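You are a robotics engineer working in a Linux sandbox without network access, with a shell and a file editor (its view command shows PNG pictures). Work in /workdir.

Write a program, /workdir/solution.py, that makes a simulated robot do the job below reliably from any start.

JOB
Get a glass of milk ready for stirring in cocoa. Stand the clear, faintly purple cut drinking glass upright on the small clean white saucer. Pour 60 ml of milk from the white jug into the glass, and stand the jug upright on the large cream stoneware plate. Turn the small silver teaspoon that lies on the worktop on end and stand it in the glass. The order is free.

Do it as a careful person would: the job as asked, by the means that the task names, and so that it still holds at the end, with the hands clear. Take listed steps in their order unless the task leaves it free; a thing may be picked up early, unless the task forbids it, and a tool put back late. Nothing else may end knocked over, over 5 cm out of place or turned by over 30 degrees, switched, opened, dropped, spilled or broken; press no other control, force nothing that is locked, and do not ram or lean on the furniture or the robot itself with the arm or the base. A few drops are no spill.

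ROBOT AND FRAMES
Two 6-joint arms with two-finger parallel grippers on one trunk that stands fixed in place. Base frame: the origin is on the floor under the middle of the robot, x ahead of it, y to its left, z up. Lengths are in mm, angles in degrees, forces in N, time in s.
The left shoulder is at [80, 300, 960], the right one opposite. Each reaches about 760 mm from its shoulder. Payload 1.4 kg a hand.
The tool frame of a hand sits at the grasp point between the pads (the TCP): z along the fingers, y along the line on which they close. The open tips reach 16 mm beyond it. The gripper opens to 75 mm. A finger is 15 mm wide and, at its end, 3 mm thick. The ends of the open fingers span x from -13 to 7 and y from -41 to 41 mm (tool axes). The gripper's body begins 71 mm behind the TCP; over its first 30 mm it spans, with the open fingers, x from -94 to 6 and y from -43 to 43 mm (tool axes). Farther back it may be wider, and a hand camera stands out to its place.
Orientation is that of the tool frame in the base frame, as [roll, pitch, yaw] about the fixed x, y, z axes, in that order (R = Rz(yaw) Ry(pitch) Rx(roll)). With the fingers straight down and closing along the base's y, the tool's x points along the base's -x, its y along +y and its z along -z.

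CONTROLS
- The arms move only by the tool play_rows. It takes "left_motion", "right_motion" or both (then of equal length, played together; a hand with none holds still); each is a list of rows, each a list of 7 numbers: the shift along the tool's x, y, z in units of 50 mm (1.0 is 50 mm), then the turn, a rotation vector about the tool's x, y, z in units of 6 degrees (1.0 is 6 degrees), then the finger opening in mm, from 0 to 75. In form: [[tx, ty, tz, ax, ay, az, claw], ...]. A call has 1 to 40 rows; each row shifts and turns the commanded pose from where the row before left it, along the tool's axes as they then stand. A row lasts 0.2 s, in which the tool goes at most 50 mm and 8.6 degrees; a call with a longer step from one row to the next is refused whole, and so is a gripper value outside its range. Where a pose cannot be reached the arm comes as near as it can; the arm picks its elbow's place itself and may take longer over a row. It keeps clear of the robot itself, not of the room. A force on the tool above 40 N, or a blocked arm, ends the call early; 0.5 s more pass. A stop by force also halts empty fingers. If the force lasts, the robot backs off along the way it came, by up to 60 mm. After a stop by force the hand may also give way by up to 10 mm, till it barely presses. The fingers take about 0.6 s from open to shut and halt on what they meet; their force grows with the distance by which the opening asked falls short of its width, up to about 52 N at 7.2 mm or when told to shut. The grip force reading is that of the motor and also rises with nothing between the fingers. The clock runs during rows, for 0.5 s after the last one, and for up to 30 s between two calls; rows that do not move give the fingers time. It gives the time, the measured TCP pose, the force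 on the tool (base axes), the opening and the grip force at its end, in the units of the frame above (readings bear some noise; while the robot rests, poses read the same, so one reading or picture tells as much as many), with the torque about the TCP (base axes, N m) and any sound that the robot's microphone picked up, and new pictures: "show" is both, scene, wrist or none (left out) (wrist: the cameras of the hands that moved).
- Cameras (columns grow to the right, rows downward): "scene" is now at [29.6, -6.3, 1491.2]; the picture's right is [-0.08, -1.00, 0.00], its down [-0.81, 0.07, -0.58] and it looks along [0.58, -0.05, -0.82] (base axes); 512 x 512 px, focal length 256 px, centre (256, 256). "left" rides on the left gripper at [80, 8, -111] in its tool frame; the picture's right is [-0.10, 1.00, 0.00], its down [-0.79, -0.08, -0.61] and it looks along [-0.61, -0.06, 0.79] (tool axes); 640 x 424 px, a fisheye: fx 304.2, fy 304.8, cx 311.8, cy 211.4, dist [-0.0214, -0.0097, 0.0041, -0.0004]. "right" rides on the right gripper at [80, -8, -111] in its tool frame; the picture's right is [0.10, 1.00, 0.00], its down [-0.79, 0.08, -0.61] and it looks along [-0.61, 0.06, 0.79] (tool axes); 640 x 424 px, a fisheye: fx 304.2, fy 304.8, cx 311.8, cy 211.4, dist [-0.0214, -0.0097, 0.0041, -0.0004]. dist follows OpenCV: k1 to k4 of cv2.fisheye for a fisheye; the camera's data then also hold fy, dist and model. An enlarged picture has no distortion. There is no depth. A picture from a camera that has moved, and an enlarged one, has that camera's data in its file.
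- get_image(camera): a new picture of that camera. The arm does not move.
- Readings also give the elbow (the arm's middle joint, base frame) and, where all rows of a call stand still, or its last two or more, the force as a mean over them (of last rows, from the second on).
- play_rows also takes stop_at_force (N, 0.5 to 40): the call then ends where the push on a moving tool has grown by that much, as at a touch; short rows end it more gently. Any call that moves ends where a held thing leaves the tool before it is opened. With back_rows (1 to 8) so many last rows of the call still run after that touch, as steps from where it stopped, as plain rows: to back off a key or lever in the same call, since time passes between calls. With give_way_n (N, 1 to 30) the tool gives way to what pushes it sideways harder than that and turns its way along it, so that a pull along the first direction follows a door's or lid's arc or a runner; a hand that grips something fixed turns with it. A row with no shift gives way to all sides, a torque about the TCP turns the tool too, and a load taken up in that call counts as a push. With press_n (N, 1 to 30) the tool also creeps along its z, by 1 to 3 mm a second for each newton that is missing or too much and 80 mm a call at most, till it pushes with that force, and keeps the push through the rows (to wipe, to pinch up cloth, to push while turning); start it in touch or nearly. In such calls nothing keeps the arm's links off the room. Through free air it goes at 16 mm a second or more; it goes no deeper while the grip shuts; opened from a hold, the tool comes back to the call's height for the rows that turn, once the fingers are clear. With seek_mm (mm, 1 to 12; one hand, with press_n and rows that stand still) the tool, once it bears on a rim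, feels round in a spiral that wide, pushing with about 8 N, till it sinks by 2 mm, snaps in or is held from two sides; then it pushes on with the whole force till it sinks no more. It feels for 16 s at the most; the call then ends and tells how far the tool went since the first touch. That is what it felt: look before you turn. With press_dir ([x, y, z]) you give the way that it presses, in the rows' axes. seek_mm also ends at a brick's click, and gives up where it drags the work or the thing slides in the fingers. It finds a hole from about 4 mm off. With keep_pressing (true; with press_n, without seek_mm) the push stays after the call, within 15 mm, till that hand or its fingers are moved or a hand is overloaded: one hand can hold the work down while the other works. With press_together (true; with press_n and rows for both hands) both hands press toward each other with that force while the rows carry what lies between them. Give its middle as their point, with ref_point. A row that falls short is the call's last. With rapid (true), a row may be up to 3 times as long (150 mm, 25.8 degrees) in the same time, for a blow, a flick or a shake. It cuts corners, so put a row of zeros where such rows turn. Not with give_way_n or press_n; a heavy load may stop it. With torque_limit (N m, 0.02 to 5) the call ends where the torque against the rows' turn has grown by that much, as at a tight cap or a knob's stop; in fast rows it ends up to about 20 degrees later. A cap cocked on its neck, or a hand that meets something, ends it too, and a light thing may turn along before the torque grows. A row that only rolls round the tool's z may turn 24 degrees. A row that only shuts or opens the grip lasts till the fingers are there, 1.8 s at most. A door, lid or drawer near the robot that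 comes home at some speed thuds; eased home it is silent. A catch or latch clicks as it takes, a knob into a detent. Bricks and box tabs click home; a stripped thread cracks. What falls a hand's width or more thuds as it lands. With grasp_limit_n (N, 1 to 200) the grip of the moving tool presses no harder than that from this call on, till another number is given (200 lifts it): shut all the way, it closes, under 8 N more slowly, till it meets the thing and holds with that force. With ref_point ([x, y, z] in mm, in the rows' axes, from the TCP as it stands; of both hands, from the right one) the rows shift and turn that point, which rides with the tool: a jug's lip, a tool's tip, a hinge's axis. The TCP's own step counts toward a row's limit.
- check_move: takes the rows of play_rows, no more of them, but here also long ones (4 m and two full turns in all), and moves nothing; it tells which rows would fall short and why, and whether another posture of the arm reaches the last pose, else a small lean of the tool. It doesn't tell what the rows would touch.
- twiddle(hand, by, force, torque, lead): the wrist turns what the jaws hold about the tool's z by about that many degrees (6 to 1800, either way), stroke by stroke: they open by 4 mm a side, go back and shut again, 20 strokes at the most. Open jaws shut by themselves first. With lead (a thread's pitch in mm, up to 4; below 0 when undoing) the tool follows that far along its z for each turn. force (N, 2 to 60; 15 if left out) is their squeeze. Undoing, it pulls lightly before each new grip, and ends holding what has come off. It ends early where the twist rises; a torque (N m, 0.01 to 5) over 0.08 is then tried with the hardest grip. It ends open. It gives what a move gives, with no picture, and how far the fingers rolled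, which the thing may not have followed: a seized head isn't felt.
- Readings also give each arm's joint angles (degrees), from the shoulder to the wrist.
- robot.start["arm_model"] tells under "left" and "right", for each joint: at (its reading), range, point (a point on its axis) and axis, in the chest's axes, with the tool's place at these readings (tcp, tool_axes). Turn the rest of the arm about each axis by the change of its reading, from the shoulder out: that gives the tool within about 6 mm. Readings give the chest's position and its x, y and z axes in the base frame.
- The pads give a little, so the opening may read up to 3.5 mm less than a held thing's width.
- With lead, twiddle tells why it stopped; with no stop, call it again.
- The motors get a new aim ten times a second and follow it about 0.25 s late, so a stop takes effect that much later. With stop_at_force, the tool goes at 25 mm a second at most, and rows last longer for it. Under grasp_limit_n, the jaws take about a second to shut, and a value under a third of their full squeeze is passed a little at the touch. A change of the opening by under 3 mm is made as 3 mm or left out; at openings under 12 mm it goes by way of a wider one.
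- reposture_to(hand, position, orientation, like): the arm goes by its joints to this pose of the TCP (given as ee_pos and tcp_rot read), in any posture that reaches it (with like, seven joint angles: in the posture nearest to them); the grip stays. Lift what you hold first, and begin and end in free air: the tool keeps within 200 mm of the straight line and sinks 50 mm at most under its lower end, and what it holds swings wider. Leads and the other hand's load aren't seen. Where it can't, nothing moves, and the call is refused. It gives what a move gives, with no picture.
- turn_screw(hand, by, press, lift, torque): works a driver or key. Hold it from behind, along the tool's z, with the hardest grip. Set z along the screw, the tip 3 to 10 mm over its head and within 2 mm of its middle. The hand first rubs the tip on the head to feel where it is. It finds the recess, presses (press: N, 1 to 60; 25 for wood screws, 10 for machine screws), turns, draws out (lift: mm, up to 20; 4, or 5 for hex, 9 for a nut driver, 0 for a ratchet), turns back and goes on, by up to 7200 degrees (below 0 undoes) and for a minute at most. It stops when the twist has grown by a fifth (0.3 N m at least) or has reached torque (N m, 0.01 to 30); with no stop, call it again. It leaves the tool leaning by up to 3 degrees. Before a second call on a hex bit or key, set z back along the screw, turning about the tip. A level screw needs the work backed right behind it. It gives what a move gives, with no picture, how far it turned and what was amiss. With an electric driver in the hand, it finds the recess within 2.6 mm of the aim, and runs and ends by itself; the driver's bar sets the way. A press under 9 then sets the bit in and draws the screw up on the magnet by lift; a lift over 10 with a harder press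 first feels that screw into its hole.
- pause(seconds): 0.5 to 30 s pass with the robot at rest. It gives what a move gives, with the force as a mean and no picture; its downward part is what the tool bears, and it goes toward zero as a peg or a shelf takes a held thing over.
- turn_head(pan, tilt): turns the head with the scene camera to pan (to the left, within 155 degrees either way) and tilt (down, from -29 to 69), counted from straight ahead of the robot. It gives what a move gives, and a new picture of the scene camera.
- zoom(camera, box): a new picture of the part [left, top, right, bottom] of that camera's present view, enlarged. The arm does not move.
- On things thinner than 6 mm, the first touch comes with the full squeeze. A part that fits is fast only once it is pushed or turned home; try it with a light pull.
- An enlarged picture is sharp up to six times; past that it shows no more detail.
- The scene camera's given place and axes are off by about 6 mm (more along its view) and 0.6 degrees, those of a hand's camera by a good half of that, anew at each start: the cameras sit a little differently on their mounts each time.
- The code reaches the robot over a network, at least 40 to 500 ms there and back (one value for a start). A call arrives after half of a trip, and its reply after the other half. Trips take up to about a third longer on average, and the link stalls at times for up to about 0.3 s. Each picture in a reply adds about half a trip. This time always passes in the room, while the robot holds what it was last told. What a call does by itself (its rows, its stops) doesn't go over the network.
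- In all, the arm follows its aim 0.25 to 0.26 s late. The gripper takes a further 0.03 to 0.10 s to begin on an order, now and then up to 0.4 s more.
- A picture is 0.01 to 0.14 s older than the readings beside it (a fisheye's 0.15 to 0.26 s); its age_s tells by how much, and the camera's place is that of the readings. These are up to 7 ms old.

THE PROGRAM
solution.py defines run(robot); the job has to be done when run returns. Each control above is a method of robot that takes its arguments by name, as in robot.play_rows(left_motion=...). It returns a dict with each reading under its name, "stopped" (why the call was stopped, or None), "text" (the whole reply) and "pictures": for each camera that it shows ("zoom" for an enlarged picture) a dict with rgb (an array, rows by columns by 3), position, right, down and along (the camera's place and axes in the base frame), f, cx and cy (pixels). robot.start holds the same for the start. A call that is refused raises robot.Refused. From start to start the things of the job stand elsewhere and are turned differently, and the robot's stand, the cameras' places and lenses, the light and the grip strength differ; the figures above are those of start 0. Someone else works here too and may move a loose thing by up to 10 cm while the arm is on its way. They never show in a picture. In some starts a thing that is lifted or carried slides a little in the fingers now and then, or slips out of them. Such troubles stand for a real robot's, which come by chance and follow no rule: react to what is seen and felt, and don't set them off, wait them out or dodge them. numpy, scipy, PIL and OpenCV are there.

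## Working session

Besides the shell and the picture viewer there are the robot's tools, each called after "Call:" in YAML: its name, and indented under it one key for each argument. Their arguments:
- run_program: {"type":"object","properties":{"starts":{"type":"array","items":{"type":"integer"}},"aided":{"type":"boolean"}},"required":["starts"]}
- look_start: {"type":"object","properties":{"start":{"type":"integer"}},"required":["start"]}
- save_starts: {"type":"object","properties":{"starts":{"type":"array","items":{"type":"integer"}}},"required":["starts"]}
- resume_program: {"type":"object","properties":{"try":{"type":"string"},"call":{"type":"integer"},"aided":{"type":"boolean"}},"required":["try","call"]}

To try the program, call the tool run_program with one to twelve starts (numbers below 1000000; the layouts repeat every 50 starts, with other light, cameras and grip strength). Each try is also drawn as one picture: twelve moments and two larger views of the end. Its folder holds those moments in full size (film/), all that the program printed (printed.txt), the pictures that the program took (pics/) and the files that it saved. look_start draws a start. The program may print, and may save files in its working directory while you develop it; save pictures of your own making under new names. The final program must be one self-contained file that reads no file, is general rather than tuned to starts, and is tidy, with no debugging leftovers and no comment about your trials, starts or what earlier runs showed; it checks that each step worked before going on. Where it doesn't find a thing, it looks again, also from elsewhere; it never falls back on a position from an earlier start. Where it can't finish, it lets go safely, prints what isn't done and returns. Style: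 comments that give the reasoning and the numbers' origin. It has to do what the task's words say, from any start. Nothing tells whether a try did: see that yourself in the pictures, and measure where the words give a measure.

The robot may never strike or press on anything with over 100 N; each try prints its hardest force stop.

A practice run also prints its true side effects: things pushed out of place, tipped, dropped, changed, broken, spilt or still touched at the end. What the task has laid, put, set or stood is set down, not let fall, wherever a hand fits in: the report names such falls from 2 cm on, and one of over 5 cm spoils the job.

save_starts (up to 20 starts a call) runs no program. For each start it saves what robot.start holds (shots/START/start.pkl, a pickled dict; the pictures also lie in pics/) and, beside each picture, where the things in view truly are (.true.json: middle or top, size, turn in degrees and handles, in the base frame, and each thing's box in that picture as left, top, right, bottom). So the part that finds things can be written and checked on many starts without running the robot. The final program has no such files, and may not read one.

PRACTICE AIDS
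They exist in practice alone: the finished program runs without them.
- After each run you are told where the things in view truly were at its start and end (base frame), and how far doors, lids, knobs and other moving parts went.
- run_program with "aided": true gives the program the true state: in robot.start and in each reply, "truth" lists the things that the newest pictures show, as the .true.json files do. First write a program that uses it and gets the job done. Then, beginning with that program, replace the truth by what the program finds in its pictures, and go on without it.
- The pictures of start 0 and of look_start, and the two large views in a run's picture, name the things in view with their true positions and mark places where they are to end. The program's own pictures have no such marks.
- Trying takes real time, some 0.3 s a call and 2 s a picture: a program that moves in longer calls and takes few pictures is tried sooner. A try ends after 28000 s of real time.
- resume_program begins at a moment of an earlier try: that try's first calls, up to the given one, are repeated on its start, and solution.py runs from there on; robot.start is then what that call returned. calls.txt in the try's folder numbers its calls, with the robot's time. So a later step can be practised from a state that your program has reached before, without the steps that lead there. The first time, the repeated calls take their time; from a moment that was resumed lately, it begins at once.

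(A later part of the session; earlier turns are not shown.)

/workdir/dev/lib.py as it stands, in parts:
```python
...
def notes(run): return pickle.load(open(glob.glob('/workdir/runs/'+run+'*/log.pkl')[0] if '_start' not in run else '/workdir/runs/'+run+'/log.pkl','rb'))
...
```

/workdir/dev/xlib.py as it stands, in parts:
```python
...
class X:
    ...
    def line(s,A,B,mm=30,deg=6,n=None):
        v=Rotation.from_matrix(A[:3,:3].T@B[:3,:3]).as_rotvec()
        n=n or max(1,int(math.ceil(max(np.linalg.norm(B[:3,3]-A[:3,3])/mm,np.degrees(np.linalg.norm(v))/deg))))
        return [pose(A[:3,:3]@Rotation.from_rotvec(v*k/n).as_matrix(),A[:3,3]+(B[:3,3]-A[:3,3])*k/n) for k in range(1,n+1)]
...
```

```bash
cd /workdir; cat src/e_room.py src/f_plan.py src/g_milk.py
```

```text
# ------------------------------------------------------------------------------------------------
# The room: what stands where, and what is in the way
# ------------------------------------------------------------------------------------------------
# Everything is enclosed in upright discs. For a thing, in its own frame: x, y, bottom, top, radius.

BULK = {"glass": [(0, 0, 0, GLASS_HEIGHT, 38)],
        "jug": [(0, 0, 0, 101, 38), (-50, 0, 25, 95, 13), (-67, 0, 38, 90, 11)],
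        "spoon": [(0, 0, 0, 13, 21)] + [(x, 0, 0, 15, 11) for x in (-30, -50, -70, -90, -110)],
        "saucer": [(0, 0, 0, SAUCER_RIM, SAUCER_RADIUS)],
        "plate": [(0, 0, 0, PLATE_RIM, PLATE_RADIUS)]}
SPOON_IN_GLASS = (0, 0, 100, 145, 48)       # its handle may lean over the rim at any side
DISHES = {"saucer": (SAUCER_RADIUS, SAUCER_FLOOR), "plate": (PLATE_RADIUS, PLATE_FLOOR)}
NEAR, FAR = np.array([250.0, -620.0]), np.array([830.0, 620.0])     # corners of the arms' range


def lattice(xs, ys, zs):
    return np.stack(np.meshgrid(xs, ys, zs, indexing="ij"), 3).astype(float)


def front_edge(view, behind):
    """The x of the worktop's front edge, which lies before the given x.

    It is the first line across the whole worktop, coming from the back: the sheen on the edge's
    rounding, some 12 mm in. The median across leaves the things out.
    """
    xs = np.arange(behind, NEAR[0], -1.0)
    pixels = view.pixels(lattice(xs, np.arange(-400, 500, 4), [TOP])[:, :, 0])
    grey = sample(np.log(view.rgb.astype(np.float32).mean(2) + 10), pixels)
    lines = np.nonzero(np.abs(np.median(grey[3:] - grey[:-3], axis=1)) > 0.045)[0]
    return (xs[lines[0]] if len(lines) else behind) - 12


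def find_clutter(view, edge):
    """Discs (x, y, top, radius) around all that the view's clear part shows on the worktop.

    Bare worktop is of one hue, without sharp edges, and in one piece with its front strip. On any
    other spot something may stand, as high as the line of sight stays off bare worktop.
    """
    points = lattice(np.arange(edge + 30, FAR[0], 12), np.arange(-756, 757, 12), TOP + np.arange(0, 140, 5))
    pixels = view.pixels(points)
    strip = pixels[:6, 35:-20, 0]
    colour = cv2.GaussianBlur(np.log(view.rgb.astype(np.float32) + 25), (0, 0), 1.5)
    colour -= np.median(sample(colour, strip), axis=(0, 1))
    light = colour.mean(2)
    alike = (np.linalg.norm(colour - light[..., None], axis=2) < 0.16) & (light > -0.7)
    smooth = edge_field(view.rgb, 1.5)[..., 2] < 0.6
    pieces = cv2.connectedComponents(view.clear * (alike & smooth), connectivity=4)[1]
    votes = np.bincount(sample(pieces.astype(np.float32), np.round(strip)).astype(int).ravel())
    covered = view.clear * ~np.isin(pieces, np.nonzero(votes[1:] > 15)[0] + 1)
    covered = cv2.morphologyEx(covered, cv2.MORPH_OPEN, np.ones((7, 7), np.uint8))      # specks
    heights = 5.0 * np.cumprod(sample(covered, pixels), axis=2).sum(2)
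    return np.insert(points[:, :, 0] + UP * heights[..., None], 3, 8, axis=2)[heights > 0]


class Room:
    def __init__(self):
        self.things = {}                    # name: frame; the spoon only while it lies about
        self.spoon_in_glass = False
        self.edge = NEAR[0]
        self.clutter = np.zeros((0, 4))

    def place(self, name):
        return self.things[name][:3, 3]

    def support(self, place):
        """The height at which a glass, jug or spoon stands at this place."""
        for dish, (radius, floor) in DISHES.items():
            if dish in self.things and apart(place, self.place(dish)) < radius - 15:
                return TOP + floor
        return TOP

    def bulk(self, name):
        return np.array(BULK[name] + [SPOON_IN_GLASS] * (name == "glass" and self.spoon_in_glass), float)

    def hide(self, view, name):
        """Leave a thing out of a view."""
        for x, y, bottom, top, radius in self.bulk(name):
            rings = np.concatenate([ring(radius + 6, height, 16) for height in (bottom - 3, top + 3)])
            view.hide(apply(self.things[name], rings + [x, y, 0]))

    def obstacles(self, *without):
        """Discs (x, y, top, radius) around everything; the worktop is one with a huge radius."""
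        discs = [self.clutter] * ("clutter" not in without)
        discs += [[(self.edge + 1e6, 0, TOP, 1e6)]] * ("worktop" not in without)
        for name, frame in self.things.items():
            if name not in without:
                bulk = self.bulk(name)
                discs.append(np.column_stack([apply(frame, bulk[:, [0, 1, 3]]), bulk[:, 4]]))
        return np.concatenate(discs)

    def set_clutter(self, discs):
        """Its heights are upper bounds, which are plainly too high right beside a known thing."""
        known = self.obstacles("clutter", "worktop")
        self.clutter = discs[(cdist(discs[:, :2], known[:, :2]) - known[:, 3]).min(1) > 24]


def needed_lift(discs, obstacles, margin):
    """How far moving discs (pose, disc; x, y, bottom, radius) have to rise to clear the obstacles.

    The margin, one number or one for each pose, is kept both beside and above them.
    """
    margin = np.broadcast_to(np.reshape(margin, (-1, 1)), discs.shape[:2]).ravel()
    flat = discs.reshape(-1, 4)
    reach = obstacles[:, 3:] + flat[:, 3].max() + margin.max()
    near = obstacles[((obstacles[:, :2] + reach > flat[:, :2].min(0))
                      & (obstacles[:, :2] - reach < flat[:, :2].max(0))).all(1)
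                     & (obstacles[:, 2] + margin.max() > flat[:, 2].min())]
    beside = cdist(flat[:, :2], near[:, :2]) - near[:, 3] < (flat[:, 3] + margin)[:, None]
    tops = np.where(beside, near[:, 2], -np.inf).max(1, initial=-np.inf)
    return np.maximum(tops + margin - flat[:, 2], 0).reshape(discs.shape[:2]).max(1)


def discs_at(frames, parts):
    """The discs of parts (x, y, z, radius, depth of its bottom below z) that ride in these frames."""
    frames = np.asarray(frames)
    places = parts[:, :3] @ frames[:, :3, :3].transpose(0, 2, 1) + frames[:, None, :3, 3]
    return np.concatenate([places - UP * parts[:, 4:], np.broadcast_to(parts[:, 3:4], (*places.shape[:2], 1))], 2)


def hand_parts(opening):
    """Balls that enclose the fingers, the gripper's body, its camera and the wrist (tool frame)."""
    balls = [(80, 0, -111, 24), (40, 0, -120, 22), (-44, 0, -135, 42), (-44, 0, -190, 40)]
    for side in (1, -1):
        balls += [(x, side * (opening / 2 + out), z, radius) for x, out, z, radius
                  in ((-2, 2, 10, 7), (-3, 5, -9, 10), (-5, 10, -31, 15), (-6, 12, -55, 18))]
        balls += [(x, side * 22, -93, 27) for x in (-18, -70)]
    return np.array([(*ball, ball[3]) for ball in balls], float)


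# ------------------------------------------------------------------------------------------------
# Planning
# ------------------------------------------------------------------------------------------------
# A grip is the tool's pose in the thing's frame. Choices come as (cost, choice); a cost of 1 is
# about one mild drawback. The fingers slope down, so that the camera under them clears the worktop.

# The glass is taken 20 mm under its rim, where it is narrowest and hangs steady.
GLASS_GRIPS = [(abs(pitch - 35) / 12, pose(aim(azimuth, pitch), [0, 0, 90]))
               for pitch in (35, 27, 43, 20, 50, 12) for azimuth in range(0, 360, 12)]


def jug_grip(azimuth, pitch):
    """The jug is taken by its neck: its thin handle would pivot between the fingers."""
    return pose(aim(azimuth, pitch), [0, 0, 87])


# From behind, the fingers pass over the handle or, the flatter they are, on both sides of it.
JUG_GRIPS = [(abs(pitch - 38) / 12 + (azimuth > 90) / 2, jug_grip(azimuth, pitch))
             for pitch, spread in ((38, 44), (46, 44), (29, 33), (20, 22), (12, 22))
             for azimuth in (*range(-spread, spread + 1, 11), *range(128, 233, 13))]
# Held so, the jug tips by about the wrist's roll, and no finger is under the spout.
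POURING_GRIP = jug_grip(-45, 38)


def spoon_grip(along, azimuth, tilt, lean):
    """A pinch from above whose fingertips, 16 mm beyond the TCP, just rest on the worktop."""
    rotation = rx(lean) @ aim(azimuth, 90 + tilt)
    return pose(rotation, [along, 0, 0] - (18 + 0.1 * abs(tilt)) * rotation[:, 2])


# Pinched 20 mm from its end, the spoon reaches the glass's floor with the fingers above the rim.
STANDING_GRIPS = [(abs(lean) / 8, spoon_grip(-98, 180, 0, lean)) for lean in (0, 10, -10)]
SHIFTING_GRIPS = [(abs(tilt) / 15 + abs(lean) / 10, spoon_grip(-50, azimuth, tilt, lean))
                  for azimuth in (0, 180) for tilt in (0, 15, -15, 30, -30, 42, -42)
                  for lean in (0, 12, -12, 24, -24)]

Handling = collections.namedtuple("Handling", "approach opening squeeze widths weight balance")
# The length of the straight approach, the opening for it, the grip's force, the widths that it may
# then read, the weight (N), and where that acts in the thing's frame.
HANDLING = {"glass": Handling(110, OPEN, 30, (62, 73), 2.5, (0, 0, 45)),
            "jug": Handling(110, OPEN, 50, (53, 67), 2.5, (0, 0, 40)),
            "spoon": Handling(50, 32, 200, (2, 14), 0.2, (-35, 0, 7))}
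SPOON_ABOVE = 122.0         # its tip then hangs 20 mm over the rim
MOST_TILT = 100.0           # the jug is then all but empty, and the hand comes down to the rim

Move = collections.namedtuple("Move", "cost hand name grip target")
Pouring = collections.namedtuple("Pouring", "cost azimuth watch")


def backed(tool, distance):
    return moved(tool, -distance * tool[:3, 2])


def stops_before(name, grip):
    """Where the hand stops to look on its way to a grip. The spoon shows whole from over its middle."""
    stop = backed(grip, HANDLING[name].approach)
    if name == "spoon":
        return [moved(stop, [-50 - apply(grip, [0, 0, 18])[0], 0, 0])]
    return [stop, backed(grip, 65)]


def any_yaw(place, cost=0.0):
    return [(cost, pose(rz(yaw), place)) for yaw in range(0, 360, 12)]


def cheapest(choices):
    choices = [choice for choice in choices if choice and choice[0] < math.inf]
    return min(choices, key=lambda choice: choice[0], default=None)


def tipped_jug(glass, azimuth, tilt):
    """The jug's frame when it is tipped toward azimuth over the glass at this place.

    The lip comes to 10 mm before the glass's middle while the jug tips to 35 degrees, when even a
    well filled one does not run yet. It is 15 mm over the rim, or as much more as keeps the belly
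    12 mm off the rim.
    """
    back = np.interp(tilt, [0, 35], [66, 10])
    front = np.insert(JUG_WALL, 1, 0, axis=1)
    front[-1] = JUG_LIP
    outline = (along_curve(front, 100)[0] - JUG_LIP) @ ry(tilt).T
    beside = np.maximum(back - outline[:, 0] - 35, 0)
    height = np.where(beside < 12, np.sqrt(np.maximum(12 ** 2 - beside ** 2, 0)) - outline[:, 2], 0).max()
    lip = glass + UP * max(GLASS_HEIGHT + max(height, 15), np.interp(tilt, [0, 35], [138, 125]))
    rotation = rz(azimuth) @ ry(tilt)
    return pose(rotation, lip - back * level(azimuth) - rotation @ JUG_LIP)


class Planner:
    """Chooses hands, grips, places and ways. It moves nothing."""

    def __init__(self, arms, room):
        self.arms, self.room = arms, room

    def reach_cost(self, hand, poses):
        """Nothing while all joints stay 20 degrees inside their ranges; endless under 3."""
        least = 20.0
        for tool in poses:
            least = min(least, self.arms[hand].leeway(tool))
            if least < 3:
                return math.inf
        return 2 * ((20 - least) / 17) ** 2

    def stance_cost(self, hand, poses, opening, obstacles):
        """The same, and dearer with anything within 25 mm of the hand; endless within 7."""
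        cost = self.reach_cost(hand, poses)
        if cost == math.inf:
            return cost
        discs = discs_at(poses, hand_parts(opening))
        for margin, extra in ((25, 0), (15, 1), (7, 3)):
            if not needed_lift(discs, obstacles, margin).any():
                return cost + extra
        return math.inf

    def grip_cost(self, hand, name, frame, grip, obstacles):
        if self.arms[hand].leeway(frame @ grip) < 3:
            return math.inf
        poses = frame @ np.array([grip, backed(grip, HANDLING[name].approach), *stops_before(name, grip)[-1:]])
        return self.stance_cost(hand, poses, HANDLING[name].opening, obstacles)

    def picks(self, name, grips, hands):
        """The grips that can be taken now: cost, hand and grip, the best first."""
        obstacles = self.room.obstacles(name, "worktop")
        picks = [(cost + self.grip_cost(hand, name, self.room.things[name], grip, obstacles), hand, grip)
                 for hand in hands for cost, grip in grips]
        return sorted((pick for pick in picks if pick[0] < math.inf), key=lambda pick: pick[0])

    def free_way(self, hand, end, held=None):
        """The way of an empty hand, or one with these held parts, and how deep it cuts into things.

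        All joints turn evenly; where something is in between, the shoulder first swings the arm up.
        """
        arm = self.arms[hand]
        parts = hand_parts(arm.opening) if held is None else np.concatenate([hand_parts(arm.opening), held])
        obstacles = self.room.obstacles(*["spoon"] * (held is not None))
        ways = []
        for swings in ((0, 0), (0, 10), (10, 0), (12, 12), (0, 25), (25, 0), (25, 25), (45, 45)):
            stops = [tool_at(arm.base, joints_for(arm.base, tool) - [0, swing, 0, 0, 0, 0])
                     for tool, swing in zip((arm.goal, end), swings)]
            stops = [arm.goal, *(stop for stop, swing in zip(stops, swings) if swing), end]
            way = [tool for a, b in zip(stops, stops[1:]) for tool in arm.by_joints(a, b)]
            # The ends lie near things on purpose, so the margin grows from there on to 25 mm.
            places = np.array(way)[:, :3, 3]
            from_ends = cdist(places, [arm.goal[:3, 3], end[:3, 3]]).min(1)
            depth = needed_lift(discs_at(way, parts), obstacles, np.minimum(0.25 * from_ends, 25)).max()
            ways.append((depth, way))
            if depth == 0:
                break
        return cheapest(ways)

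    def carry_way(self, hand, name, grip, start, end):
        """Cost and tool poses for carrying a thing upright, from above start to above end.

        It passes 14 mm over whatever is beneath, so that little harm is done should it slip, and
        round high things rather than over them.
        """
        bulk = self.room.bulk(name)
        parts = np.column_stack([bulk[:, [0, 1, 2, 4]], np.full(len(bulk), 10.0 * (name == "spoon"))])
        fingers = hand_parts(HANDLING[name].widths[1])
        obstacles = self.room.obstacles(name)
        shift, angle = gap(start, end)
        ways = []
        for detour in (0, 50, -50, 100, -100, 160, -160):
            length = math.hypot(shift, 2.3 * detour)
            frames = np.array([start, *straight(start, end, 16 * max(shift, 1) / max(length, 1), 4)])
            bow = detour * np.sin(np.linspace(0, np.pi, len(frames)))
            frames[:, :3, 3] += bow[:, None] * np.cross(UP, level(azimuth_of(end[:3, 3] - start[:3, 3])))
            if frames[:, 0, 3].min() < min(start[0, 3], end[0, 3], self.room.edge + 50) - 1:
                continue
            discs = np.concatenate([discs_at(frames, parts), discs_at(frames @ grip, fingers)], 1)
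            lift = needed_lift(discs, obstacles, 14)
            lift = (lift - 12 * np.abs(np.subtract.outer(*[range(len(lift))] * 2))).max(1)      # ramps
            way = [moved(frame, UP * rise) @ grip for frame, rise in zip(frames, lift)]
            close_calls = np.maximum(needed_lift(discs, obstacles, 28) - lift, 0).mean()
            ways.append((self.reach_cost(hand, way) + length / 300 + angle / 180 + lift.mean() / 20
                         + lift.max() / 40 + close_calls / 30, way))
        return cheapest(ways)

    def move(self, name, grips, targets, hands=tuple(SIDE)):
        """The best way to take a thing by one of these grips to one of these frames, or None."""
        obstacles = self.room.obstacles(name, "worktop")
        moves = [Move(cost + extra + self.grip_cost(hand, name, target, grip, obstacles), hand, name, grip, target)
                 for cost, hand, grip in self.picks(name, grips, hands) for extra, target in targets]
        carried = []
        for move in sorted(moves, key=lambda move: move.cost)[:150]:
            if move.cost == math.inf or len(carried) == 10:
                break
            way = self.carry_way(move.hand, name, move.grip, self.room.things[name], move.target)
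            if way:
                carried.append(move._replace(cost=move.cost + way[0]))
        return cheapest(carried)

    def spot_cost(self, name, frame, roomy):
        """For setting a thing down on the worktop: endless within 20 mm of another, nothing if roomy."""
        bulk = self.room.bulk(name)
        places, others = apply(frame, bulk[:, :3]), self.room.obstacles(name, "worktop")
        space = (cdist(places[:, :2], others[:, :2]) - others[:, 3] - bulk[:, 4:]).min()
        if space < 20 or (places[:, 0] - bulk[:, 4]).min() < self.room.edge + 20:
            return math.inf
        return 2 * max(0.0, 1 - space / roomy) ** 2

    def saucer_places(self):
        return any_yaw(self.room.place("saucer") + UP * SAUCER_FLOOR)

    def plate_places(self):
        """The plate's middle, and places on its flat that lie nearer to the arm."""
        middle = self.room.place("plate") + UP * PLATE_FLOOR
        inward = level(azimuth_of(self.arms["right"].base - middle))
        return [target for off in (0, 25, 50) for target in any_yaw(middle + off * inward, off / 15)]

    def turn_jug(self):
        """A move that leaves the jug out of the way, turned as well for the pouring grip as can be."""
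        def misfit(frame):
            azimuth = azimuth_of((frame @ POURING_GRIP)[:3, 2])
            turned = abs(wrap(azimuth - azimuth_of(frame[:3, 3] - self.arms["right"].base) - 10))
            return turned / 20 + min(self.grip_cost("right", "jug", frame, POURING_GRIP, obstacles), 6)

        obstacles = self.room.obstacles("jug", "worktop")
        targets = [(cost / 3 + misfit(frame), frame) for cost, frame in self.plate_places()]
        return self.move("jug", JUG_GRIPS, targets, ["right"])

    def pouring(self, glass):
        """How the right hand pours into a glass at this place while the left one watches, or None."""
        obstacles = self.room.obstacles("jug", "glass", "worktop")
        radial = azimuth_of(glass - self.arms["right"].base)
        tipping = cheapest(
            (self.stance_cost("right", [tipped_jug(glass, azimuth, tilt) @ POURING_GRIP
                                        for tilt in (MOST_TILT - 5, 0, 35, 65)], 60, obstacles), azimuth)
            for azimuth in radial + np.arange(60, 121, 10))
        watching = tipping and self.watch(glass)
        return watching and Pouring(tipping[0] + watching[0], tipping[1], watching[1])

    def watch(self, glass):
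        """Cost and pose for the left camera to look at the milk's level, edge-on from its own height."""
        obstacles, low_ones = self.room.obstacles("glass"), self.room.obstacles("glass", "worktop")
        choices = []
        for azimuth, distance in itertools.product(range(-75, -14, 10), (235, 270, 210, 305)):
            eye = glass + UP * 21 - distance * level(azimuth)
            sight = np.array([[(*(glass - run * level(azimuth))[:2], glass[2] + 3, 30)
                               for run in range(40, distance, 25)]])
            if not needed_lift(sight, low_ones, 0).any():
                tool = pose(aim(azimuth, 22), eye - aim(azimuth, 22) @ [80, 8, -111])
                choices.append((self.stance_cost("left", [tool], OPEN, obstacles) + abs(distance - 235) / 70
                                + abs(azimuth + 45) / 60, tool))
        return cheapest(choices)

    def pour(self):
        """The pouring, and the move that brings the jug to its beginning; or None."""
        pouring = self.pouring(self.room.place("glass"))
        move = pouring and self.move("jug", [(0, POURING_GRIP)],
                                     [(0, tipped_jug(self.room.place("glass"), pouring.azimuth, 0))], ["right"])
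        return move and (pouring, move)

    def glass_for_pouring(self):
        """A move of the glass to a free spot near the front where it can be poured into, or None."""
        spots = []
        for place in lattice(self.room.edge + np.arange(62, 230, 22), range(-220, 200, 22), [TOP]).reshape(-1, 3):
            cost = self.spot_cost("glass", pose(np.eye(3), place), 90)
            pouring = cost < math.inf and self.pouring(place)
            if pouring:
                spots.append((cost + pouring.cost + place[0] / -400, place))
        stands = self.room.things["glass"]
        for _, place in sorted(spots, key=lambda spot: spot[0])[:12]:
            self.room.things["glass"] = pose(np.eye(3), place)
            works = self.pour()
            self.room.things["glass"] = stands
            move = works and self.move("glass", GLASS_GRIPS, any_yaw(place))
            if move:
                return move
        return None

    def spoon_parts(self, grip):
        """Balls around the held spoon, in the tool frame."""
        bulk = self.room.bulk("spoon")
        return np.column_stack([apply(inverse(grip), bulk[:, :3] + 7 * UP), bulk[:, 4], bulk[:, 4]])

    def spoon_to_glass(self, picks):
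        """A move that hangs the spoon in the glass, with its tip 3 mm over the floor, or None."""
        obstacles = self.room.obstacles("spoon", "glass")
        origin = self.room.place("glass") + UP * (GLASS_FLOOR + 3 + SPOON_EDGE[-1, 0])
        moves = []
        for (cost, hand, grip), yaw in itertools.product(picks, range(0, 360, 10)):
            rotation = rz(yaw) @ ry(90)
            target = pose(rotation, origin - 7 * rotation[:, 2])
            tool = target @ grip
            poses = [moved(tool, UP * SPOON_ABOVE), tool, moved(backed(tool, 75), UP * 20)]
            aside = abs(wrap(azimuth_of(tool[:3, 2]) - azimuth_of(origin - self.arms[hand].base)))
            moves.append(Move(cost + self.stance_cost(hand, poses, 32, obstacles) + aside / 60,
                              hand, "spoon", grip, target))
        return cheapest(moves)

    def shift_spoon(self):
        """A move that lays the spoon in front of the left arm, turned so that its end can be pinched."""
        obstacles = self.room.obstacles("spoon", "worktop")
        targets = []
        for middle in lattice(self.room.edge + np.arange(45, 170, 30), range(150, 451, 50), [TOP]).reshape(-1, 3):
            for yaw in range(0, 360, 20):
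                frame = pose(rz(yaw), middle + 49 * level(yaw))
                cost = self.spot_cost("spoon", frame, 100)
                if cost < math.inf and gap(frame, self.room.things["spoon"])[0] > 20:
                    pinch = min(extra + self.grip_cost("left", "spoon", frame, grip, obstacles)
                                for extra, grip in STANDING_GRIPS)
                    targets.append((cost + min(pinch, 8 + abs(wrap(yaw - 180)) / 30)
                                    + apart(middle, self.room.place("spoon")) / 300, frame))
        return self.move("spoon", SHIFTING_GRIPS, sorted(targets, key=lambda target: target[0])[:200])


# ------------------------------------------------------------------------------------------------
# Measuring the milk
# ------------------------------------------------------------------------------------------------

MILK = 60.0                                 # ml
WALL_HEIGHTS = np.arange(-4, 45, 0.1)


def unrolled_wall(view, glass):
    """The picture of the glass's near wall by height (rows) and angle (columns)."""
    toward = azimuth_of(view.eye - glass)
    ways = np.array([level(toward + angle) for angle in np.arange(-50, 50.1, 0.5)])
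    points = glass + 35 * ways + UP * WALL_HEIGHTS[:, None, None]
    return sample(view.rgb.astype(np.float32), view.pixels(points))
```

```bash
cd /workdir; cat src/h_job.py; cat dev/lib.py; cat dev/vc.py; cat dev/t15.py
```

```text
# ------------------------------------------------------------------------------------------------
# The job
# ------------------------------------------------------------------------------------------------

# Parked, the hands are out of the scene camera's view of the worktop.
PARK = {"left": pose(aim(45, 55), [330, 560, 1120]), "right": pose(aim(-30, 55), [330, -470, 1120])}

# Poses of the left hand (x, y, z, azimuth, pitch, roll), mirrored for the right one. They lie above
# all that stands on the front of a worktop. Those for the calibration turn every wrist joint widely.
CALIBRATION_POSES = [(360, 360, 1110, -20, 50, 0), (470, 370, 1110, -50, 45, 20), (560, 310, 1100, 5, 35, 0),
                     (540, 190, 1105, -35, 40, -65), (450, 140, 1100, -40, 45, 0), (400, 150, 1100, 10, 60, 0),
                     (400, 220, 1100, 15, 55, 75), (380, 280, 1100, -25, 58, -75), (470, 260, 1080, -5, 62, 0),
                     (480, 300, 1130, 15, 35, -40)]
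LOOKOUTS = [(330, 330, 1100, 0, 68, 0), (340, 170, 1100, -30, 68, 0), (480, 240, 1100, -20, 55, 0)]

# The least score of a true fit; the likeliest wrong places score well under these.
SURE = {"glass": 0.36, "jug": 0.4, "spoon": 0.25, "saucer": 0.5, "plate": 0.5}


def mirrored(hand, x, y, z, azimuth, pitch, roll):
    return pose(aim(azimuth * SIDE[hand], pitch, roll * SIDE[hand]), [x, y * SIDE[hand], z])


def box_around(place, reach, height):
    return lattice((-reach, reach), (-reach, reach), (0, height)).reshape(-1, 3) + place


class Job:
    """Looks, takes the next step that the worktop's state calls for, parks the hands, and looks again."""

    def __init__(self, robot):
        self.robot = robot
        self.body = Body(robot)
        self.arms = self.body.arms
        self.room = Room()
        self.plan = Planner(self.arms, self.room)
        self.held = None                    # the move that brings the held thing back to where it stood
        self.near = {}                      # for a hand among the things: how far it has to back out
        self.milk = 0.0                     # ml, as last measured

    # Getting ready ------------------------------------------------------------------------------

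    def unfold(self):
        """The hands may hang before the worktop's edge: they rise there, and only then go out."""
        self.body.play({hand: straight(arm.goal, moved(arm.goal, UP * max(0, 1000 - arm.goal[2, 3])), 30)
                        for hand, arm in self.arms.items()})
        self.body.play({hand: arm.by_joints(arm.goal, tool_at(
            arm.base, [joints_for(arm.base, arm.goal)[0], -10, 85, 75, 0, 0])) for hand, arm in self.arms.items()})
        for hand in SIDE:
            self.body.resync(hand)
        self.body.head_picture = self.robot.turn_head(pan=0, tilt=48)["pictures"]["scene"]

    def both_to(self, poses, **options):
        """Both hands, high over the worktop, to these poses; they rest there for a sharp picture."""
        self.body.play({hand: arm.by_joints(arm.goal, poses[hand]) + [poses[hand]] * 3
                        for hand, arm in self.arms.items()}, **options)

    def calibrate(self):
        self.both_to(PARK)
        head_view = self.whole_view(1000, 1120, 720)
        shots = []
        for numbers in CALIBRATION_POSES:
            self.both_to({hand: mirrored(hand, *numbers) for hand in SIDE}, show="wrist")
            reply = self.body.reply
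            shots += [(hand, reply, details(self.body.hand_view(hand, reply["pictures"][hand]), 450))
                      for hand in SIDE]
        self.both_to(PARK)
        calibrate(self.body, head_view, shots)

    # Looking ------------------------------------------------------------------------------------

    def whole_view(self, x=860, z=1010, focal=660):
        """The scene camera's view of the worktop as far as x and z, at nearly a pixel a millimetre."""
        return self.body.head_view([(NEAR[0], y, TOP) for y in (-600, 560)] + [(x, 0, z)], focal)

    def find(self, name, finder, low=NEAR, high=FAR):
        """Search a view for a thing between two corners; note and return its frame, or None."""
        fits = finder.search(low, high, TOP, 14 if name == "spoon" else 5)
        if name in self.room.things:
            fits.append(finder.refine(self.room.things[name], range(0, 360, 6)))
        score, frame = max(fits, key=lambda fit: fit[0])
        NOTE('find', name, score, frame)
        if score < SURE[name]:
            return None
        self.room.things[name] = frame
        return frame

    def set_on_support(self, name, finder):
        """One picture does not tell near from high: slide a thing along its ray to what it stands on."""
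        frame = self.room.things[name]
        ray = finder.view.eye - frame[:3, 3]
        rise = self.room.support(frame[:3, 3]) - frame[2, 3]
        if abs(rise) > 1:
            self.room.things[name] = finder.refine(moved(frame, ray * rise / ray[2]))[1]

    def survey(self):
        """Find all things and the clutter. Each thing that is found is left out for the next ones."""
        room, view = self.room, self.whole_view()
        middle = np.array([550, 0, TOP])
        finders, missing = {}, []
        for name in ("glass", "jug", "plate", "saucer"):
            finders[name] = Finder(view, name, middle)
            if self.find(name, finders[name]) is None:
                missing.append(name)
                room.things.pop(name, None)
            else:
                room.hide(view, name)
        for name in {"glass", "jug"} - set(missing):
            self.set_on_support(name, finders[name])
        if "plate" in room.things:
            room.edge = front_edge(view, min(room.place(name)[0] - room.bulk(name)[0, 4] / 2 for name in room.things))
        if not room.spoon_in_glass:
            if self.find("spoon", Finder(view, "spoon", middle), [room.edge - 20, -400], [room.edge + 330, FAR[1]]) is None:
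                missing.append("spoon")
                room.things.pop("spoon", None)
            else:
                room.hide(view, "spoon")
        room.set_clutter(find_clutter(view, room.edge))
        for name in missing:
            self.look_around(name)

    def look_around(self, name):
        """Search for a thing with the hands' cameras."""
        for numbers in LOOKOUTS:
            self.both_to({hand: mirrored(hand, *numbers) for hand in SIDE}, show="wrist")
            for hand in SIDE:
                view = self.body.hand_view(hand, self.body.reply["pictures"][hand])
                for other in set(self.room.things) - set(DISHES):
                    self.room.hide(view, other)
                middle = view.eye + 230 * level(numbers[3] * SIDE[hand])
                finder = Finder(view, name, np.r_[middle[:2], TOP])
                if self.find(name, finder, middle[:2] - (150, 220), middle[:2] + 220) is not None:
                    if name not in DISHES:
                        self.set_on_support(name, finder)
                    self.both_to(PARK)
                    return
        raise Trouble(f"the {name} is not to be seen")

    def confirm(self, name, view):
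        """Whether a thing is still where it was seen: no place within 11 cm may fit the view better.

        The view then corrects its place; along the line of sight, which it tells badly, only in part.
        """
        frame, place = self.room.things[name], self.room.place(name)
        for other in {"glass", "jug"} & set(self.room.things) - {name}:
            if name in DISHES or apart(self.room.place(other), view.eye) < apart(place, view.eye):
                self.room.hide(view, other)
        finder, yaws = Finder(view, name, place), range(-6, 7, 3)
        score, found = finder.refine(frame, yaws)
        rivals = [finder.refine(pose(frame[:3, :3], rival), yaws)
                  for rival in finder.candidates(place - 110, place + 110, place[2], 4)]
        rival = max([fit for fit, other in rivals if gap(other, found)[0] > 16], default=0)
        NOTE('confirm', name, score, found, view=view, was=frame, rival=rival)
        if score < max(rival, SURE[name] / 4):
            return False
        ray = unit(place - view.eye)
        along = level(azimuth_of(ray))
        self.room.things[name] = moved(found, along * (along @ (place - found[:3, 3])) * (1 - ray[2] ** 2))
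        return True

    def look_closely(self, hand, name):
        if not self.confirm(name, self.body.hand_view(hand)):
            raise Trouble(f"the {name} is not where it was seen")

    def stayed(self, name):
        """Whether the scene camera sees a thing at its known place; if not, it finds the new one."""
        place = self.room.place(name)
        view = self.body.head_view(box_around(place, self.room.bulk(name)[0, 4] + 15, 60), 720)
        if self.confirm(name, view):
            return True
        view = self.whole_view()
        self.room.hide(view, self.held.name)
        if self.find(name, Finder(view, name, place)) is None:
            raise Trouble(f"the {name} is not where it was seen")
        return False

    # Handling -----------------------------------------------------------------------------------

    def go(self, hand, end, mm=20.0, rest=0):
        """Straight to a pose, mm a row."""
        self.body.play({hand: straight(self.arms[hand].goal, end, mm) + [end] * rest})

    def travel(self, hand, end, held=None):
        depth, way = self.plan.free_way(hand, end, held)
        if depth > 10 and end is not PARK[hand]:
            raise Trouble(f"the {hand} hand has no free way")
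        self.body.play({hand: way + [end]})

    def set_fingers(self, hand, opening, **options):
        self.arms[hand].opening = opening
        self.body.play({hand: [self.arms[hand].goal] * 2}, **options)

    def holds(self, move):
        low, high = HANDLING[move.name].widths
        return self.arms[move.hand].opening == 0 and low < self.body.width(move.hand) < high

    def check_hold(self, move):
        if not self.holds(move):
            raise Trouble(f"the {move.name} is not in the fingers")

    def take(self, move):
        """Look at the thing from close by, once more just before the fingers reach it, and grip it."""
        hand, name, arm, handling = move.hand, move.name, self.arms[move.hand], HANDLING[move.name]
        arm.opening = handling.opening
        stops = stops_before(name, move.grip)
        self.travel(hand, self.room.things[name] @ stops[0])
        self.look_closely(hand, name)
        for stop in stops[1:]:
            self.go(hand, self.room.things[name] @ stop, rest=1)
            self.near[hand] = handling.approach / 2
            self.look_closely(hand, name)
        tool = self.room.things[name] @ move.grip
        self.near[hand] = handling.approach
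        self.go(hand, backed(tool, 0.4 * handling.approach), 15)
        self.body.settle(hand, 1.5, 2)
        self.go(hand, moved(tool, -3 * UP) if name == "spoon" else tool, 0.1 * handling.approach)
        NOTE('at grip', name, hand, self.body.tool(hand), tool)
        self.set_fingers(hand, 0, grasp_limit_n=handling.squeeze)
        self.check_hold(move)
        self.held = move._replace(target=self.room.things[name])
        arm.load, arm.load_at = handling.weight, apply(inverse(move.grip), handling.balance)

    def carry(self, move):
        """Bring the held thing to just above its target."""
        hand, name = move.hand, move.name
        planned = self.plan.carry_way(hand, name, move.grip, self.room.things[name], move.target)
        if not planned:
            raise Trouble(f"there is no way to carry the {name}")
        way = planned[1]
        self.go(hand, way[0], 6, rest=1)
        self.check_hold(move)
        self.body.play({hand: way[1:] + way[-1:]})
        self.room.things[name] = way[-1] @ inverse(move.grip)
        self.body.settle(hand, 2)
        self.check_hold(move)

    def set_down(self, move):
        """Lower the held thing, leave its weight to what it stands on, let go and back out."""
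        hand, arm, tool = move.hand, self.arms[move.hand], move.target @ move.grip
        self.go(hand, moved(tool, UP), 5)
        arm.load = 0.0
        self.go(hand, moved(tool, -2 * UP), rest=1)
        NOTE('at set', move.name, hand, self.body.tool(hand), tool)
        self.room.things[move.name] = move.target
        self.let_go(hand, HANDLING[move.name].opening)

    def let_go(self, hand, opening):
        self.held, self.arms[hand].load = None, 0.0
        self.set_fingers(hand, opening)
        self.go(hand, backed(self.arms[hand].goal, self.near.pop(hand, 0)), 12)

    def deliver(self, move, dish, targets):
        """Carry the held thing over a dish and set it down once the dish is seen to be there."""
        for _ in range(3):
            self.carry(move)
            seen = self.room.place(dish)
            if self.stayed(dish):
                self.set_down(move._replace(target=moved(move.target, (self.room.place(dish) - seen) * [1, 1, 0])))
                return
            move = self.onward(targets())
        raise Trouble(f"the {dish} does not stay in its place")

    def onward(self, targets):
        """A new move for the held thing."""
        move = self.plan.move(self.held.name, [(0, self.held.grip)], targets, [self.held.hand])
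        if not move:
            raise Trouble(f"there is no place for the {self.held.name}")
        return move

    def park(self):
        for hand, arm in self.arms.items():
            if gap(arm.goal, PARK[hand])[0] > 20:
                self.travel(hand, PARK[hand])
                self.body.resync(hand)

    def recover(self):
        """After a trouble: put back what is still held, and get the hands clear."""
        move = self.held
        if move and self.holds(move):
            arm = self.arms[move.hand]
            if move.name == "spoon":
                self.go(move.hand, moved(arm.goal, 20 * UP))
                self.travel(move.hand, moved(move.target @ move.grip, 45 * UP), self.plan.spoon_parts(move.grip))
            else:
                self.room.things[move.name] = arm.goal @ inverse(move.grip)
                self.carry(move)
            self.set_down(move)
        for hand in list(self.near):
            self.let_go(hand, OPEN if self.arms[hand].opening > 40 or move and move.name != "spoon" else 32)
        self.park()

    # The steps ----------------------------------------------------------------------------------

    def shift(self, move):
        self.take(move)
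        self.carry(move)
        self.set_down(move)

    def put_on(self, move, dish, targets):
        self.take(move)
        self.deliver(move, dish, targets)

    def stand_spoon(self, move):
        hand, arm = move.hand, self.arms[move.hand]
        self.take(move)
        self.go(hand, backed(arm.goal, 50), 8)
        for _ in range(3):
            self.check_hold(move)
            self.travel(hand, moved(move.target @ move.grip, UP * SPOON_ABOVE), self.plan.spoon_parts(move.grip))
            self.body.settle(hand)
            if self.stayed("glass"):
                break
            move = self.plan.spoon_to_glass([(0, hand, move.grip)])
            if not move:
                raise Trouble("the glass is out of reach")
        self.check_hold(move)
        self.go(hand, moved(move.target @ move.grip, UP * 15), 12)
        self.body.settle(hand, 2, 1)
        self.go(hand, move.target @ move.grip, 5)
        self.held, arm.load = None, 0.0
        self.room.spoon_in_glass = True
        del self.room.things["spoon"], self.near[hand]
        self.set_fingers(hand, 32)
        self.go(hand, moved(backed(arm.goal, 75), UP * 20), 12)

    def pour(self, pouring, move):
        self.arms["left"].opening = OPEN
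        self.travel("left", pouring.watch)
        self.body.settle("left")
        self.look_closely("left", "glass")
        self.take(move)
        self.carry(move)
        self.look_closely("left", "glass")
        self.tip(pouring.azimuth)
        self.deliver(self.onward(self.plan.plate_places()), "plate", self.plan.plate_places)

    def tip(self, azimuth):
        glass, arm = self.room.place("glass"), self.arms["right"]
        whole = self.body.hand_view("left")
        pixels = whole.pixels(box_around(glass, 34, 45))
        half = np.ptp(pixels, axis=0).max() / 2
        box = [*(pixels.mean(0) - half), *(pixels.mean(0) + half)]
        tilt = 0
        def look():
            picture = self.robot.zoom(camera="left", box=[round(v) for v in box])["pictures"]["zoom"]
            NOTE('wall', tilt, unrolled_wall(self.body.hand_view("left", picture), glass))
        def to(new, step):
            self.body.play({"right": [tipped_jug(glass, azimuth, t) @ POURING_GRIP
                                      for t in np.linspace(tilt, new, int(abs(new - tilt) / step) + 2)[1:]]})
        look()
        to(35, 3); tilt = 35
        self.body.settle("right", 2)
        for new in range(40, 81, 4):
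            to(new, 1.5); tilt = new
            self.robot.pause(seconds=2)
            look()
        to(0, 4); tilt = 0
        look()
        self.milk = 60

    def stands_on(self, name, dish, within):
        return apart(self.room.place(name), self.room.place(dish)) < within

    def undone(self):
        """What is left of the job, as far as it was seen."""
        seen = set(self.room.things)
        parts = {"the glass is not on the saucer": {"glass", "saucer"} <= seen and self.stands_on("glass", "saucer", 14),
                 f"the glass holds {self.milk:.0f} ml of milk": self.milk > MILK - 5,
                 "the jug is not on the plate": {"jug", "plate"} <= seen and self.stands_on("jug", "plate", 70),
                 "the spoon is not in the glass": self.room.spoon_in_glass}
        return [part for part, done in parts.items() if not done]

    def step(self):
        """Do the next thing. The saucer may be too far back for pouring, so the glass goes there last."""
        plan, room = self.plan, self.room
        on_plate = self.stands_on("jug", "plate", 70)
        if self.milk <= MILK - 5:
            if pour := on_plate and plan.pour():
                return self.pour(*pour)
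            if not on_plate or not plan.picks("jug", [(0, POURING_GRIP)], ["right"]):
                if move := plan.turn_jug():
                    return self.put_on(move, "plate", plan.plate_places)
            elif move := plan.glass_for_pouring() or plan.shift_spoon():
                return self.shift(move)
        elif not on_plate:
            if move := plan.move("jug", JUG_GRIPS, plan.plate_places(), ["right"]):
                return self.put_on(move, "plate", plan.plate_places)
        else:
            if not room.spoon_in_glass:
                if move := plan.spoon_to_glass(plan.picks("spoon", STANDING_GRIPS, SIDE)):
                    return self.stand_spoon(move)
                if move := plan.shift_spoon():
                    return self.shift(move)
            if not self.stands_on("glass", "saucer", 14):
                if move := plan.move("glass", GLASS_GRIPS, plan.saucer_places()):
                    return self.put_on(move, "saucer", plan.saucer_places)
        raise Trouble("no next step is within reach")


def run(robot):
    job = Job(robot)
    job.unfold()
    job.calibrate()
    troubles = 0
    for _ in range(20):
        try:
            job.survey()
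            if not job.undone():
                return
            job.step()
            job.park()
        except Trouble as trouble:
            print("Trouble:", trouble)
            troubles += 1
            job.recover()
            if troubles > 2:
                break
    print("Not done:", "; ".join(job.undone()))
import sys,pickle,glob,time,types,numpy as np,cv2
src=''.join(open(f).read() for f in sorted(glob.glob('/workdir/src/[a-z]_*.py')))
open('/workdir/dev/built.py','w').write(src)
import built as S
from built import *
np.set_printoptions(precision=2,suppress=True,linewidth=170)
class Replay:
    def __init__(s,L): s.L=L; s.start=L[0][2]
def load(run):
    return pickle.load(open('/workdir/runs/'+run+'/log.pkl','rb'))
def truth(r,name):
    for t in r.get('truth',[]):
        if t['name']==name: return t
def setup(run):
    L=load(run); b=Body(Replay(L)); c,b.head_error=pickle.load(open('/workdir/runs/'+run+'/cal.pkl','rb'))
    for h,a in b.arms.items(): a.offset,a.bend,a.mount,a.base=c[h]
    b.head_picture=[r for n,k,r in L if n=='turn_head'][0]['pictures']['scene']
    d=pickle.load(open('/workdir/runs/'+run+'/scene.pkl','rb'))
    hv=View(dict(rgb=d['rgb'],f=d['focal'][0],cx=d['centre'][0]+.5,cy=d['centre'][1]+.5),camera_pose(b.head_picture)@b.head_error)
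    T={}
    for n,k,r in L:
        for t in r.get('truth',[]): T.setdefault(t['name'],t)
    G={}
    for k,n in dict(glass='drinking glass',saucer='saucer',jug='milk jug',plate='large stoneware plate',spoon='teaspoon').items():
        t=T[n]; c=np.array(t['centre'][:2]+[900.]); y=t['yaw']
        if k=='jug': c=c-20*level(y); y=wrap(y+180)
        G[k]=(c,y)
    return L,b,hv,G
RUNS=['014_start23']+['015_start%d'%i for i in (2,4,7,8,11,18,24,28,36,38)]
def crop(v,n,F,size=300,span=None,pts=True):
    e,pl,bu=LOOKS[n](apply(inverse(F),v.eye),True); P=v.pixels(apply(F,e[:,0])); lo,hi=P.min(0),P.max(0); c=(lo+hi)/2; s=size/((hi-lo).max()*1.25) if span is None else size/span
    M=np.array([[s,0,size/2-s*c[0]],[0,s,size/2-s*c[1]]]); im=cv2.warpAffine(v.rgb[...,::-1].copy(),M,(size,size),flags=cv2.INTER_CUBIC)
    if pts:
        for p in (P-c)*s+size/2: cv2.circle(im,(int(round(p[0])),int(round(p[1]))),1,(0,255,0),-1)
    return im
def sheet(ims,cols,name='a'):
    while len(ims)%cols: ims.append(ims[0]*0)
    cv2.imwrite('/workdir/v/'+name+'.png',np.vstack([np.hstack(ims[i:i+cols]) for i in range(0,len(ims),cols)]))
def notes(run): return pickle.load(open(glob.glob('/workdir/runs/'+run+'*/log.pkl')[0] if '_start' not in run else '/workdir/runs/'+run+'/log.pkl','rb'))
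def asview(d):
    v=View.__new__(View); v.__dict__.update(d); return v
def overlay(v,n,F,col=(0,255,0),im=None):
    im=v.rgb[...,::-1].copy() if im is None else im
    e,pl,bu=LOOKS[n](apply(inverse(F),v.eye),True)
    for p in v.pixels(apply(F,e[:,0])): cv2.circle(im,(int(round(p[0])),int(round(p[1]))),1,col,-1)
    return im
# view the confirm pictures of a run: vc.py run [names] [max]
from lib import *
L,N=notes(sys.argv[1]);ims=[]
sel=sys.argv[2].split(',') if len(sys.argv)>2 else None
for i,kind,a,k in N:
    if kind=='confirm' and (not sel or a[0] in sel or str(i) in sel):
        v=asview(k['view']);im=v.rgb[...,::-1].copy();im[v.clear==0]=im[v.clear==0]*.6+(60,0,0);im=overlay(v,a[0],a[2],im=im)
        im=cv2.resize(im,None,fx=424/im.shape[0],fy=424/im.shape[0]);im=np.pad(im[:,:640],((0,0),(0,max(0,640-im.shape[1])),(0,0)))
        cv2.putText(im,'%d %s %.2f'%(i,a[0],a[1]),(5,20),0,.6,(0,255,255),2);ims.append(im)
sheet(ims[:int(sys.argv[3]) if len(sys.argv)>3 else 9],min(3,len(ims)))
# global search: true / best false score, and colour of the jug's plain points
from lib import *
def views():
    for run in RUNS:
        L,b,v,G=setup(run); v.clear[v.rgb.sum(2)==0]=0
        yield run[4:],v,{n:(c+(49*level(y) if n=='spoon' else 0),y,0) for n,(c,y) in G.items()}
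    for run in sorted(glob.glob('/workdir/runs/018_*')):
        run=run.split('/')[-1];L,N=notes(run);V=[(i,k) for i,kind,a,k in N if kind=='view']
        for i,k in ([V[1],V[-1]] if len(V)<7 else [V[1],V[-4],V[-1]]): yield run[4:]+':%d'%i,asview(k['view']),k['truth']
if __name__=='__main__':
  for j,(tag,v,T) in enumerate(views()):
    if j%2!=int(sys.argv[1]): continue
    R=Room();o='%-12s'%tag;col=cv2.GaussianBlur(np.log(v.rgb.astype(np.float32)+25),(0,0),2);med=np.median(col[v.clear>0],axis=0)
    for n in('glass','jug','plate','saucer','spoon'):
        F=Finder(v,n,np.array([550,0,900]));e=T['plate'][0][0]-150
        fits=F.search(*((NEAR,FAR) if n!='spoon' else ([e-20,-400],[e+330,620])),TOP,14 if n=='spoon' else 6)
        good=[f for f in fits if apart(f[1][:3,3],T[n][0])<16 and (n!='spoon' or T[n][2]<30)];bad=[f for f in fits if apart(f[1][:3,3],T[n][0])>40]
        g=max(good,key=lambda f:f[0]) if good else (0,None);b=max(bad,key=lambda f:f[0]) if bad else (0,None)
        if n not in DISHES: o+=' %s %.2f/%.2f'%(n,g[0],b[0])
        else: o+=' %.2f/%.2f'%(g[0],b[0])
        if n=='jug':
            for f in(g,b):
                if f[1] is None: continue
                P=apply(f[1],jug_look(apply(inverse(f[1]),v.eye),0)[1]);c=sample(col,v.pixels(P)).mean(0)-med
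                o+=' (%.2f %.2f)'%(c.mean(),c[2]-c[0])
        if g[1] is not None: R.things[n]=g[1];R.hide(v,n)
    print(o,flush=True)
```

```bash
cd /workdir/dev; cat > vw.py <<'E'
# view wall pictures: vw.py run...
from lib import *
rows=[]
for run in sys.argv[1:]:
    L,N=notes(run); W=[a for i,kind,a,k in N if kind=='wall']
    ims=[]
    for a in W:
        im=cv2.resize(a[1][::-1,:,::-1].copy(),(120,320),interpolation=cv2.INTER_AREA)
        for h in range(0,45,10):
            y=int((45-h)/49*320); cv2.line(im,(0,y),(6,y),(0,0,255),1)
        cv2.putText(im,'%.0f'%a[0],(5,15),0,.5,(0,255,255),1); ims.append(im)
    rows.append(np.hstack(ims))
w=max(r.shape[1] for r in rows)
cv2.imwrite('/workdir/v/a.png',np.vstack([np.pad(r,((0,4),(0,w-r.shape[1]),(0,0))) for r in rows]))
E
python vw.py 018_start23 018_start6 018_start28; ls ../runs | tail -20
```

```text
014_start23
014_start28
015_start11
015_start18
015_start2
015_start24
015_start28
015_start36
015_start38
015_start4
015_start7
015_start8
016_start23
017_start23
018_start0
018_start10
018_start2
018_start23
018_start28
018_start6
```

View /workdir/v/a.png

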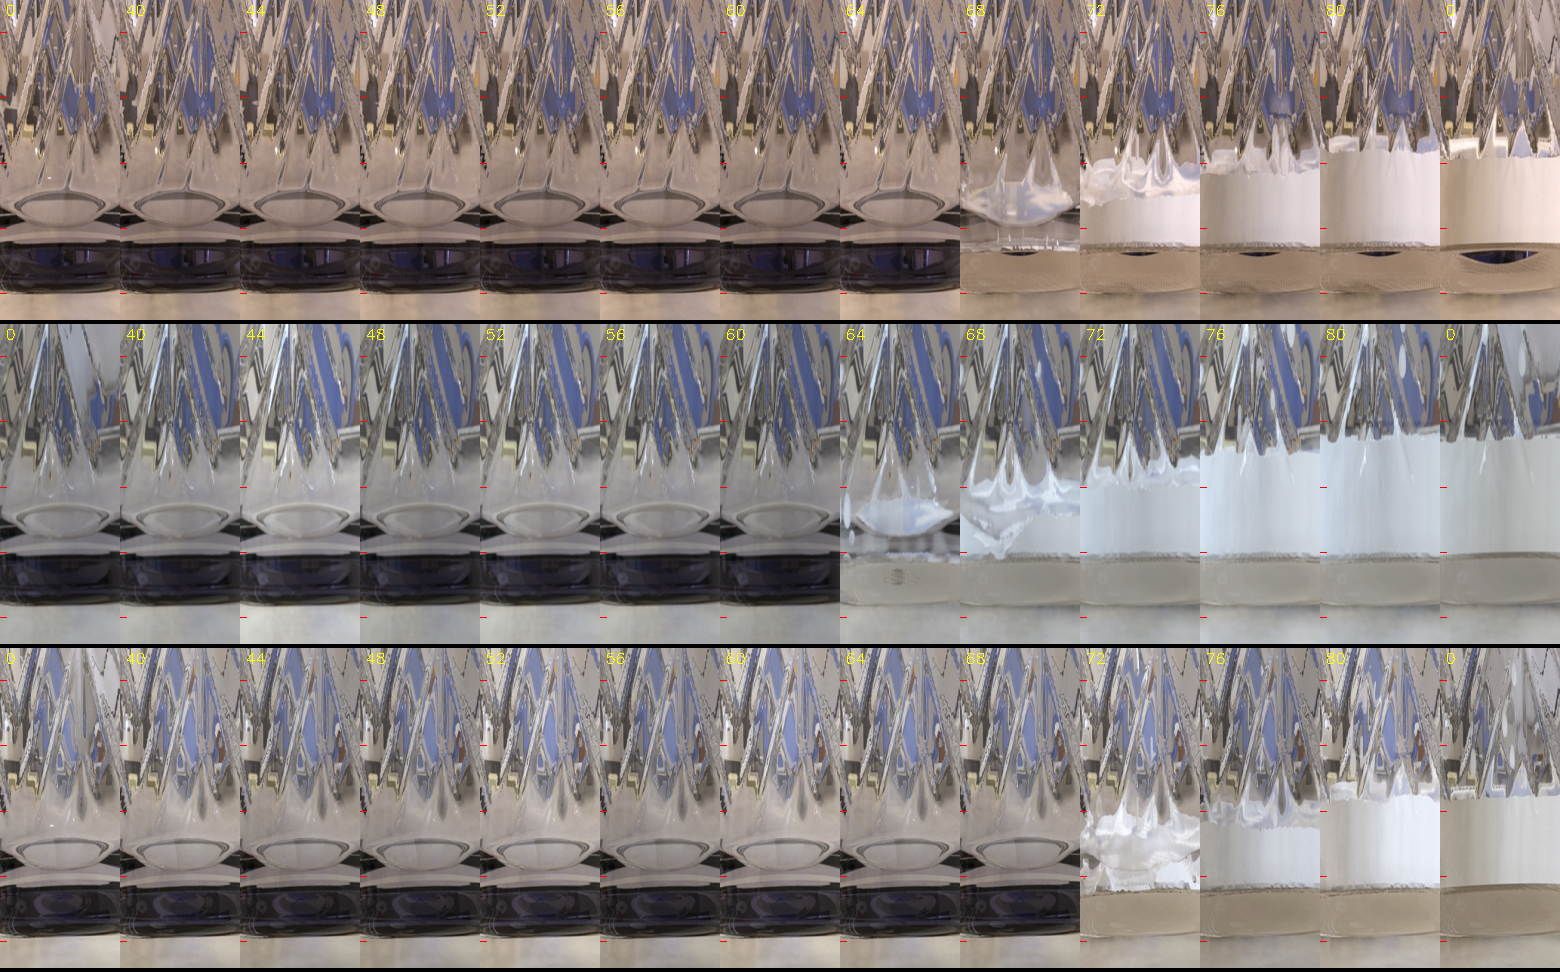

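```bash
cd /workdir/dev; cat > vw2.py <<'E'
from lib import *
rows=[]
for run in sys.argv[1:]:
    L,N=notes(run); W=[a for i,kind,a,k in N if kind=='wall'][-5:]
    ims=[]
    for a in W:
        im=a[1][:350][::-1,:,::-1].copy()
        g=np.log(im.astype(np.float32).mean(2)+10); gy=np.abs(cv2.Sobel(cv2.GaussianBlur(g,(0,0),1.2),-1,0,1,scale=1/8))
        pl=np.zeros((350,110,3),np.uint8)
        for q,c in ((50,(0,255,0)),(75,(0,255,255)),(25,(255,200,0))):
            p=np.percentile(gy,q,axis=1); cv2.polylines(pl,[np.stack([np.clip(p*5000,0,109),np.arange(350)],1).astype(np.int32)],False,c)
        for h in range(0,31,5):
            y=int((31-h)*10); cv2.line(im,(0,y),(6,y),(0,0,255),1)
        cv2.putText(im,'%.0f'%a[0],(5,15),0,.5,(0,255,255),1); ims+=[im,pl]
    rows.append(np.hstack(ims))
w=max(r.shape[1] for r in rows)
cv2.imwrite('/workdir/v/a.png',np.vstack([np.pad(r,((0,4),(0,w-r.shape[1]),(0,0))) for r in rows]))
E
python vw2.py 018_start23 018_start6 018_start28
```

```text
(no output)
```

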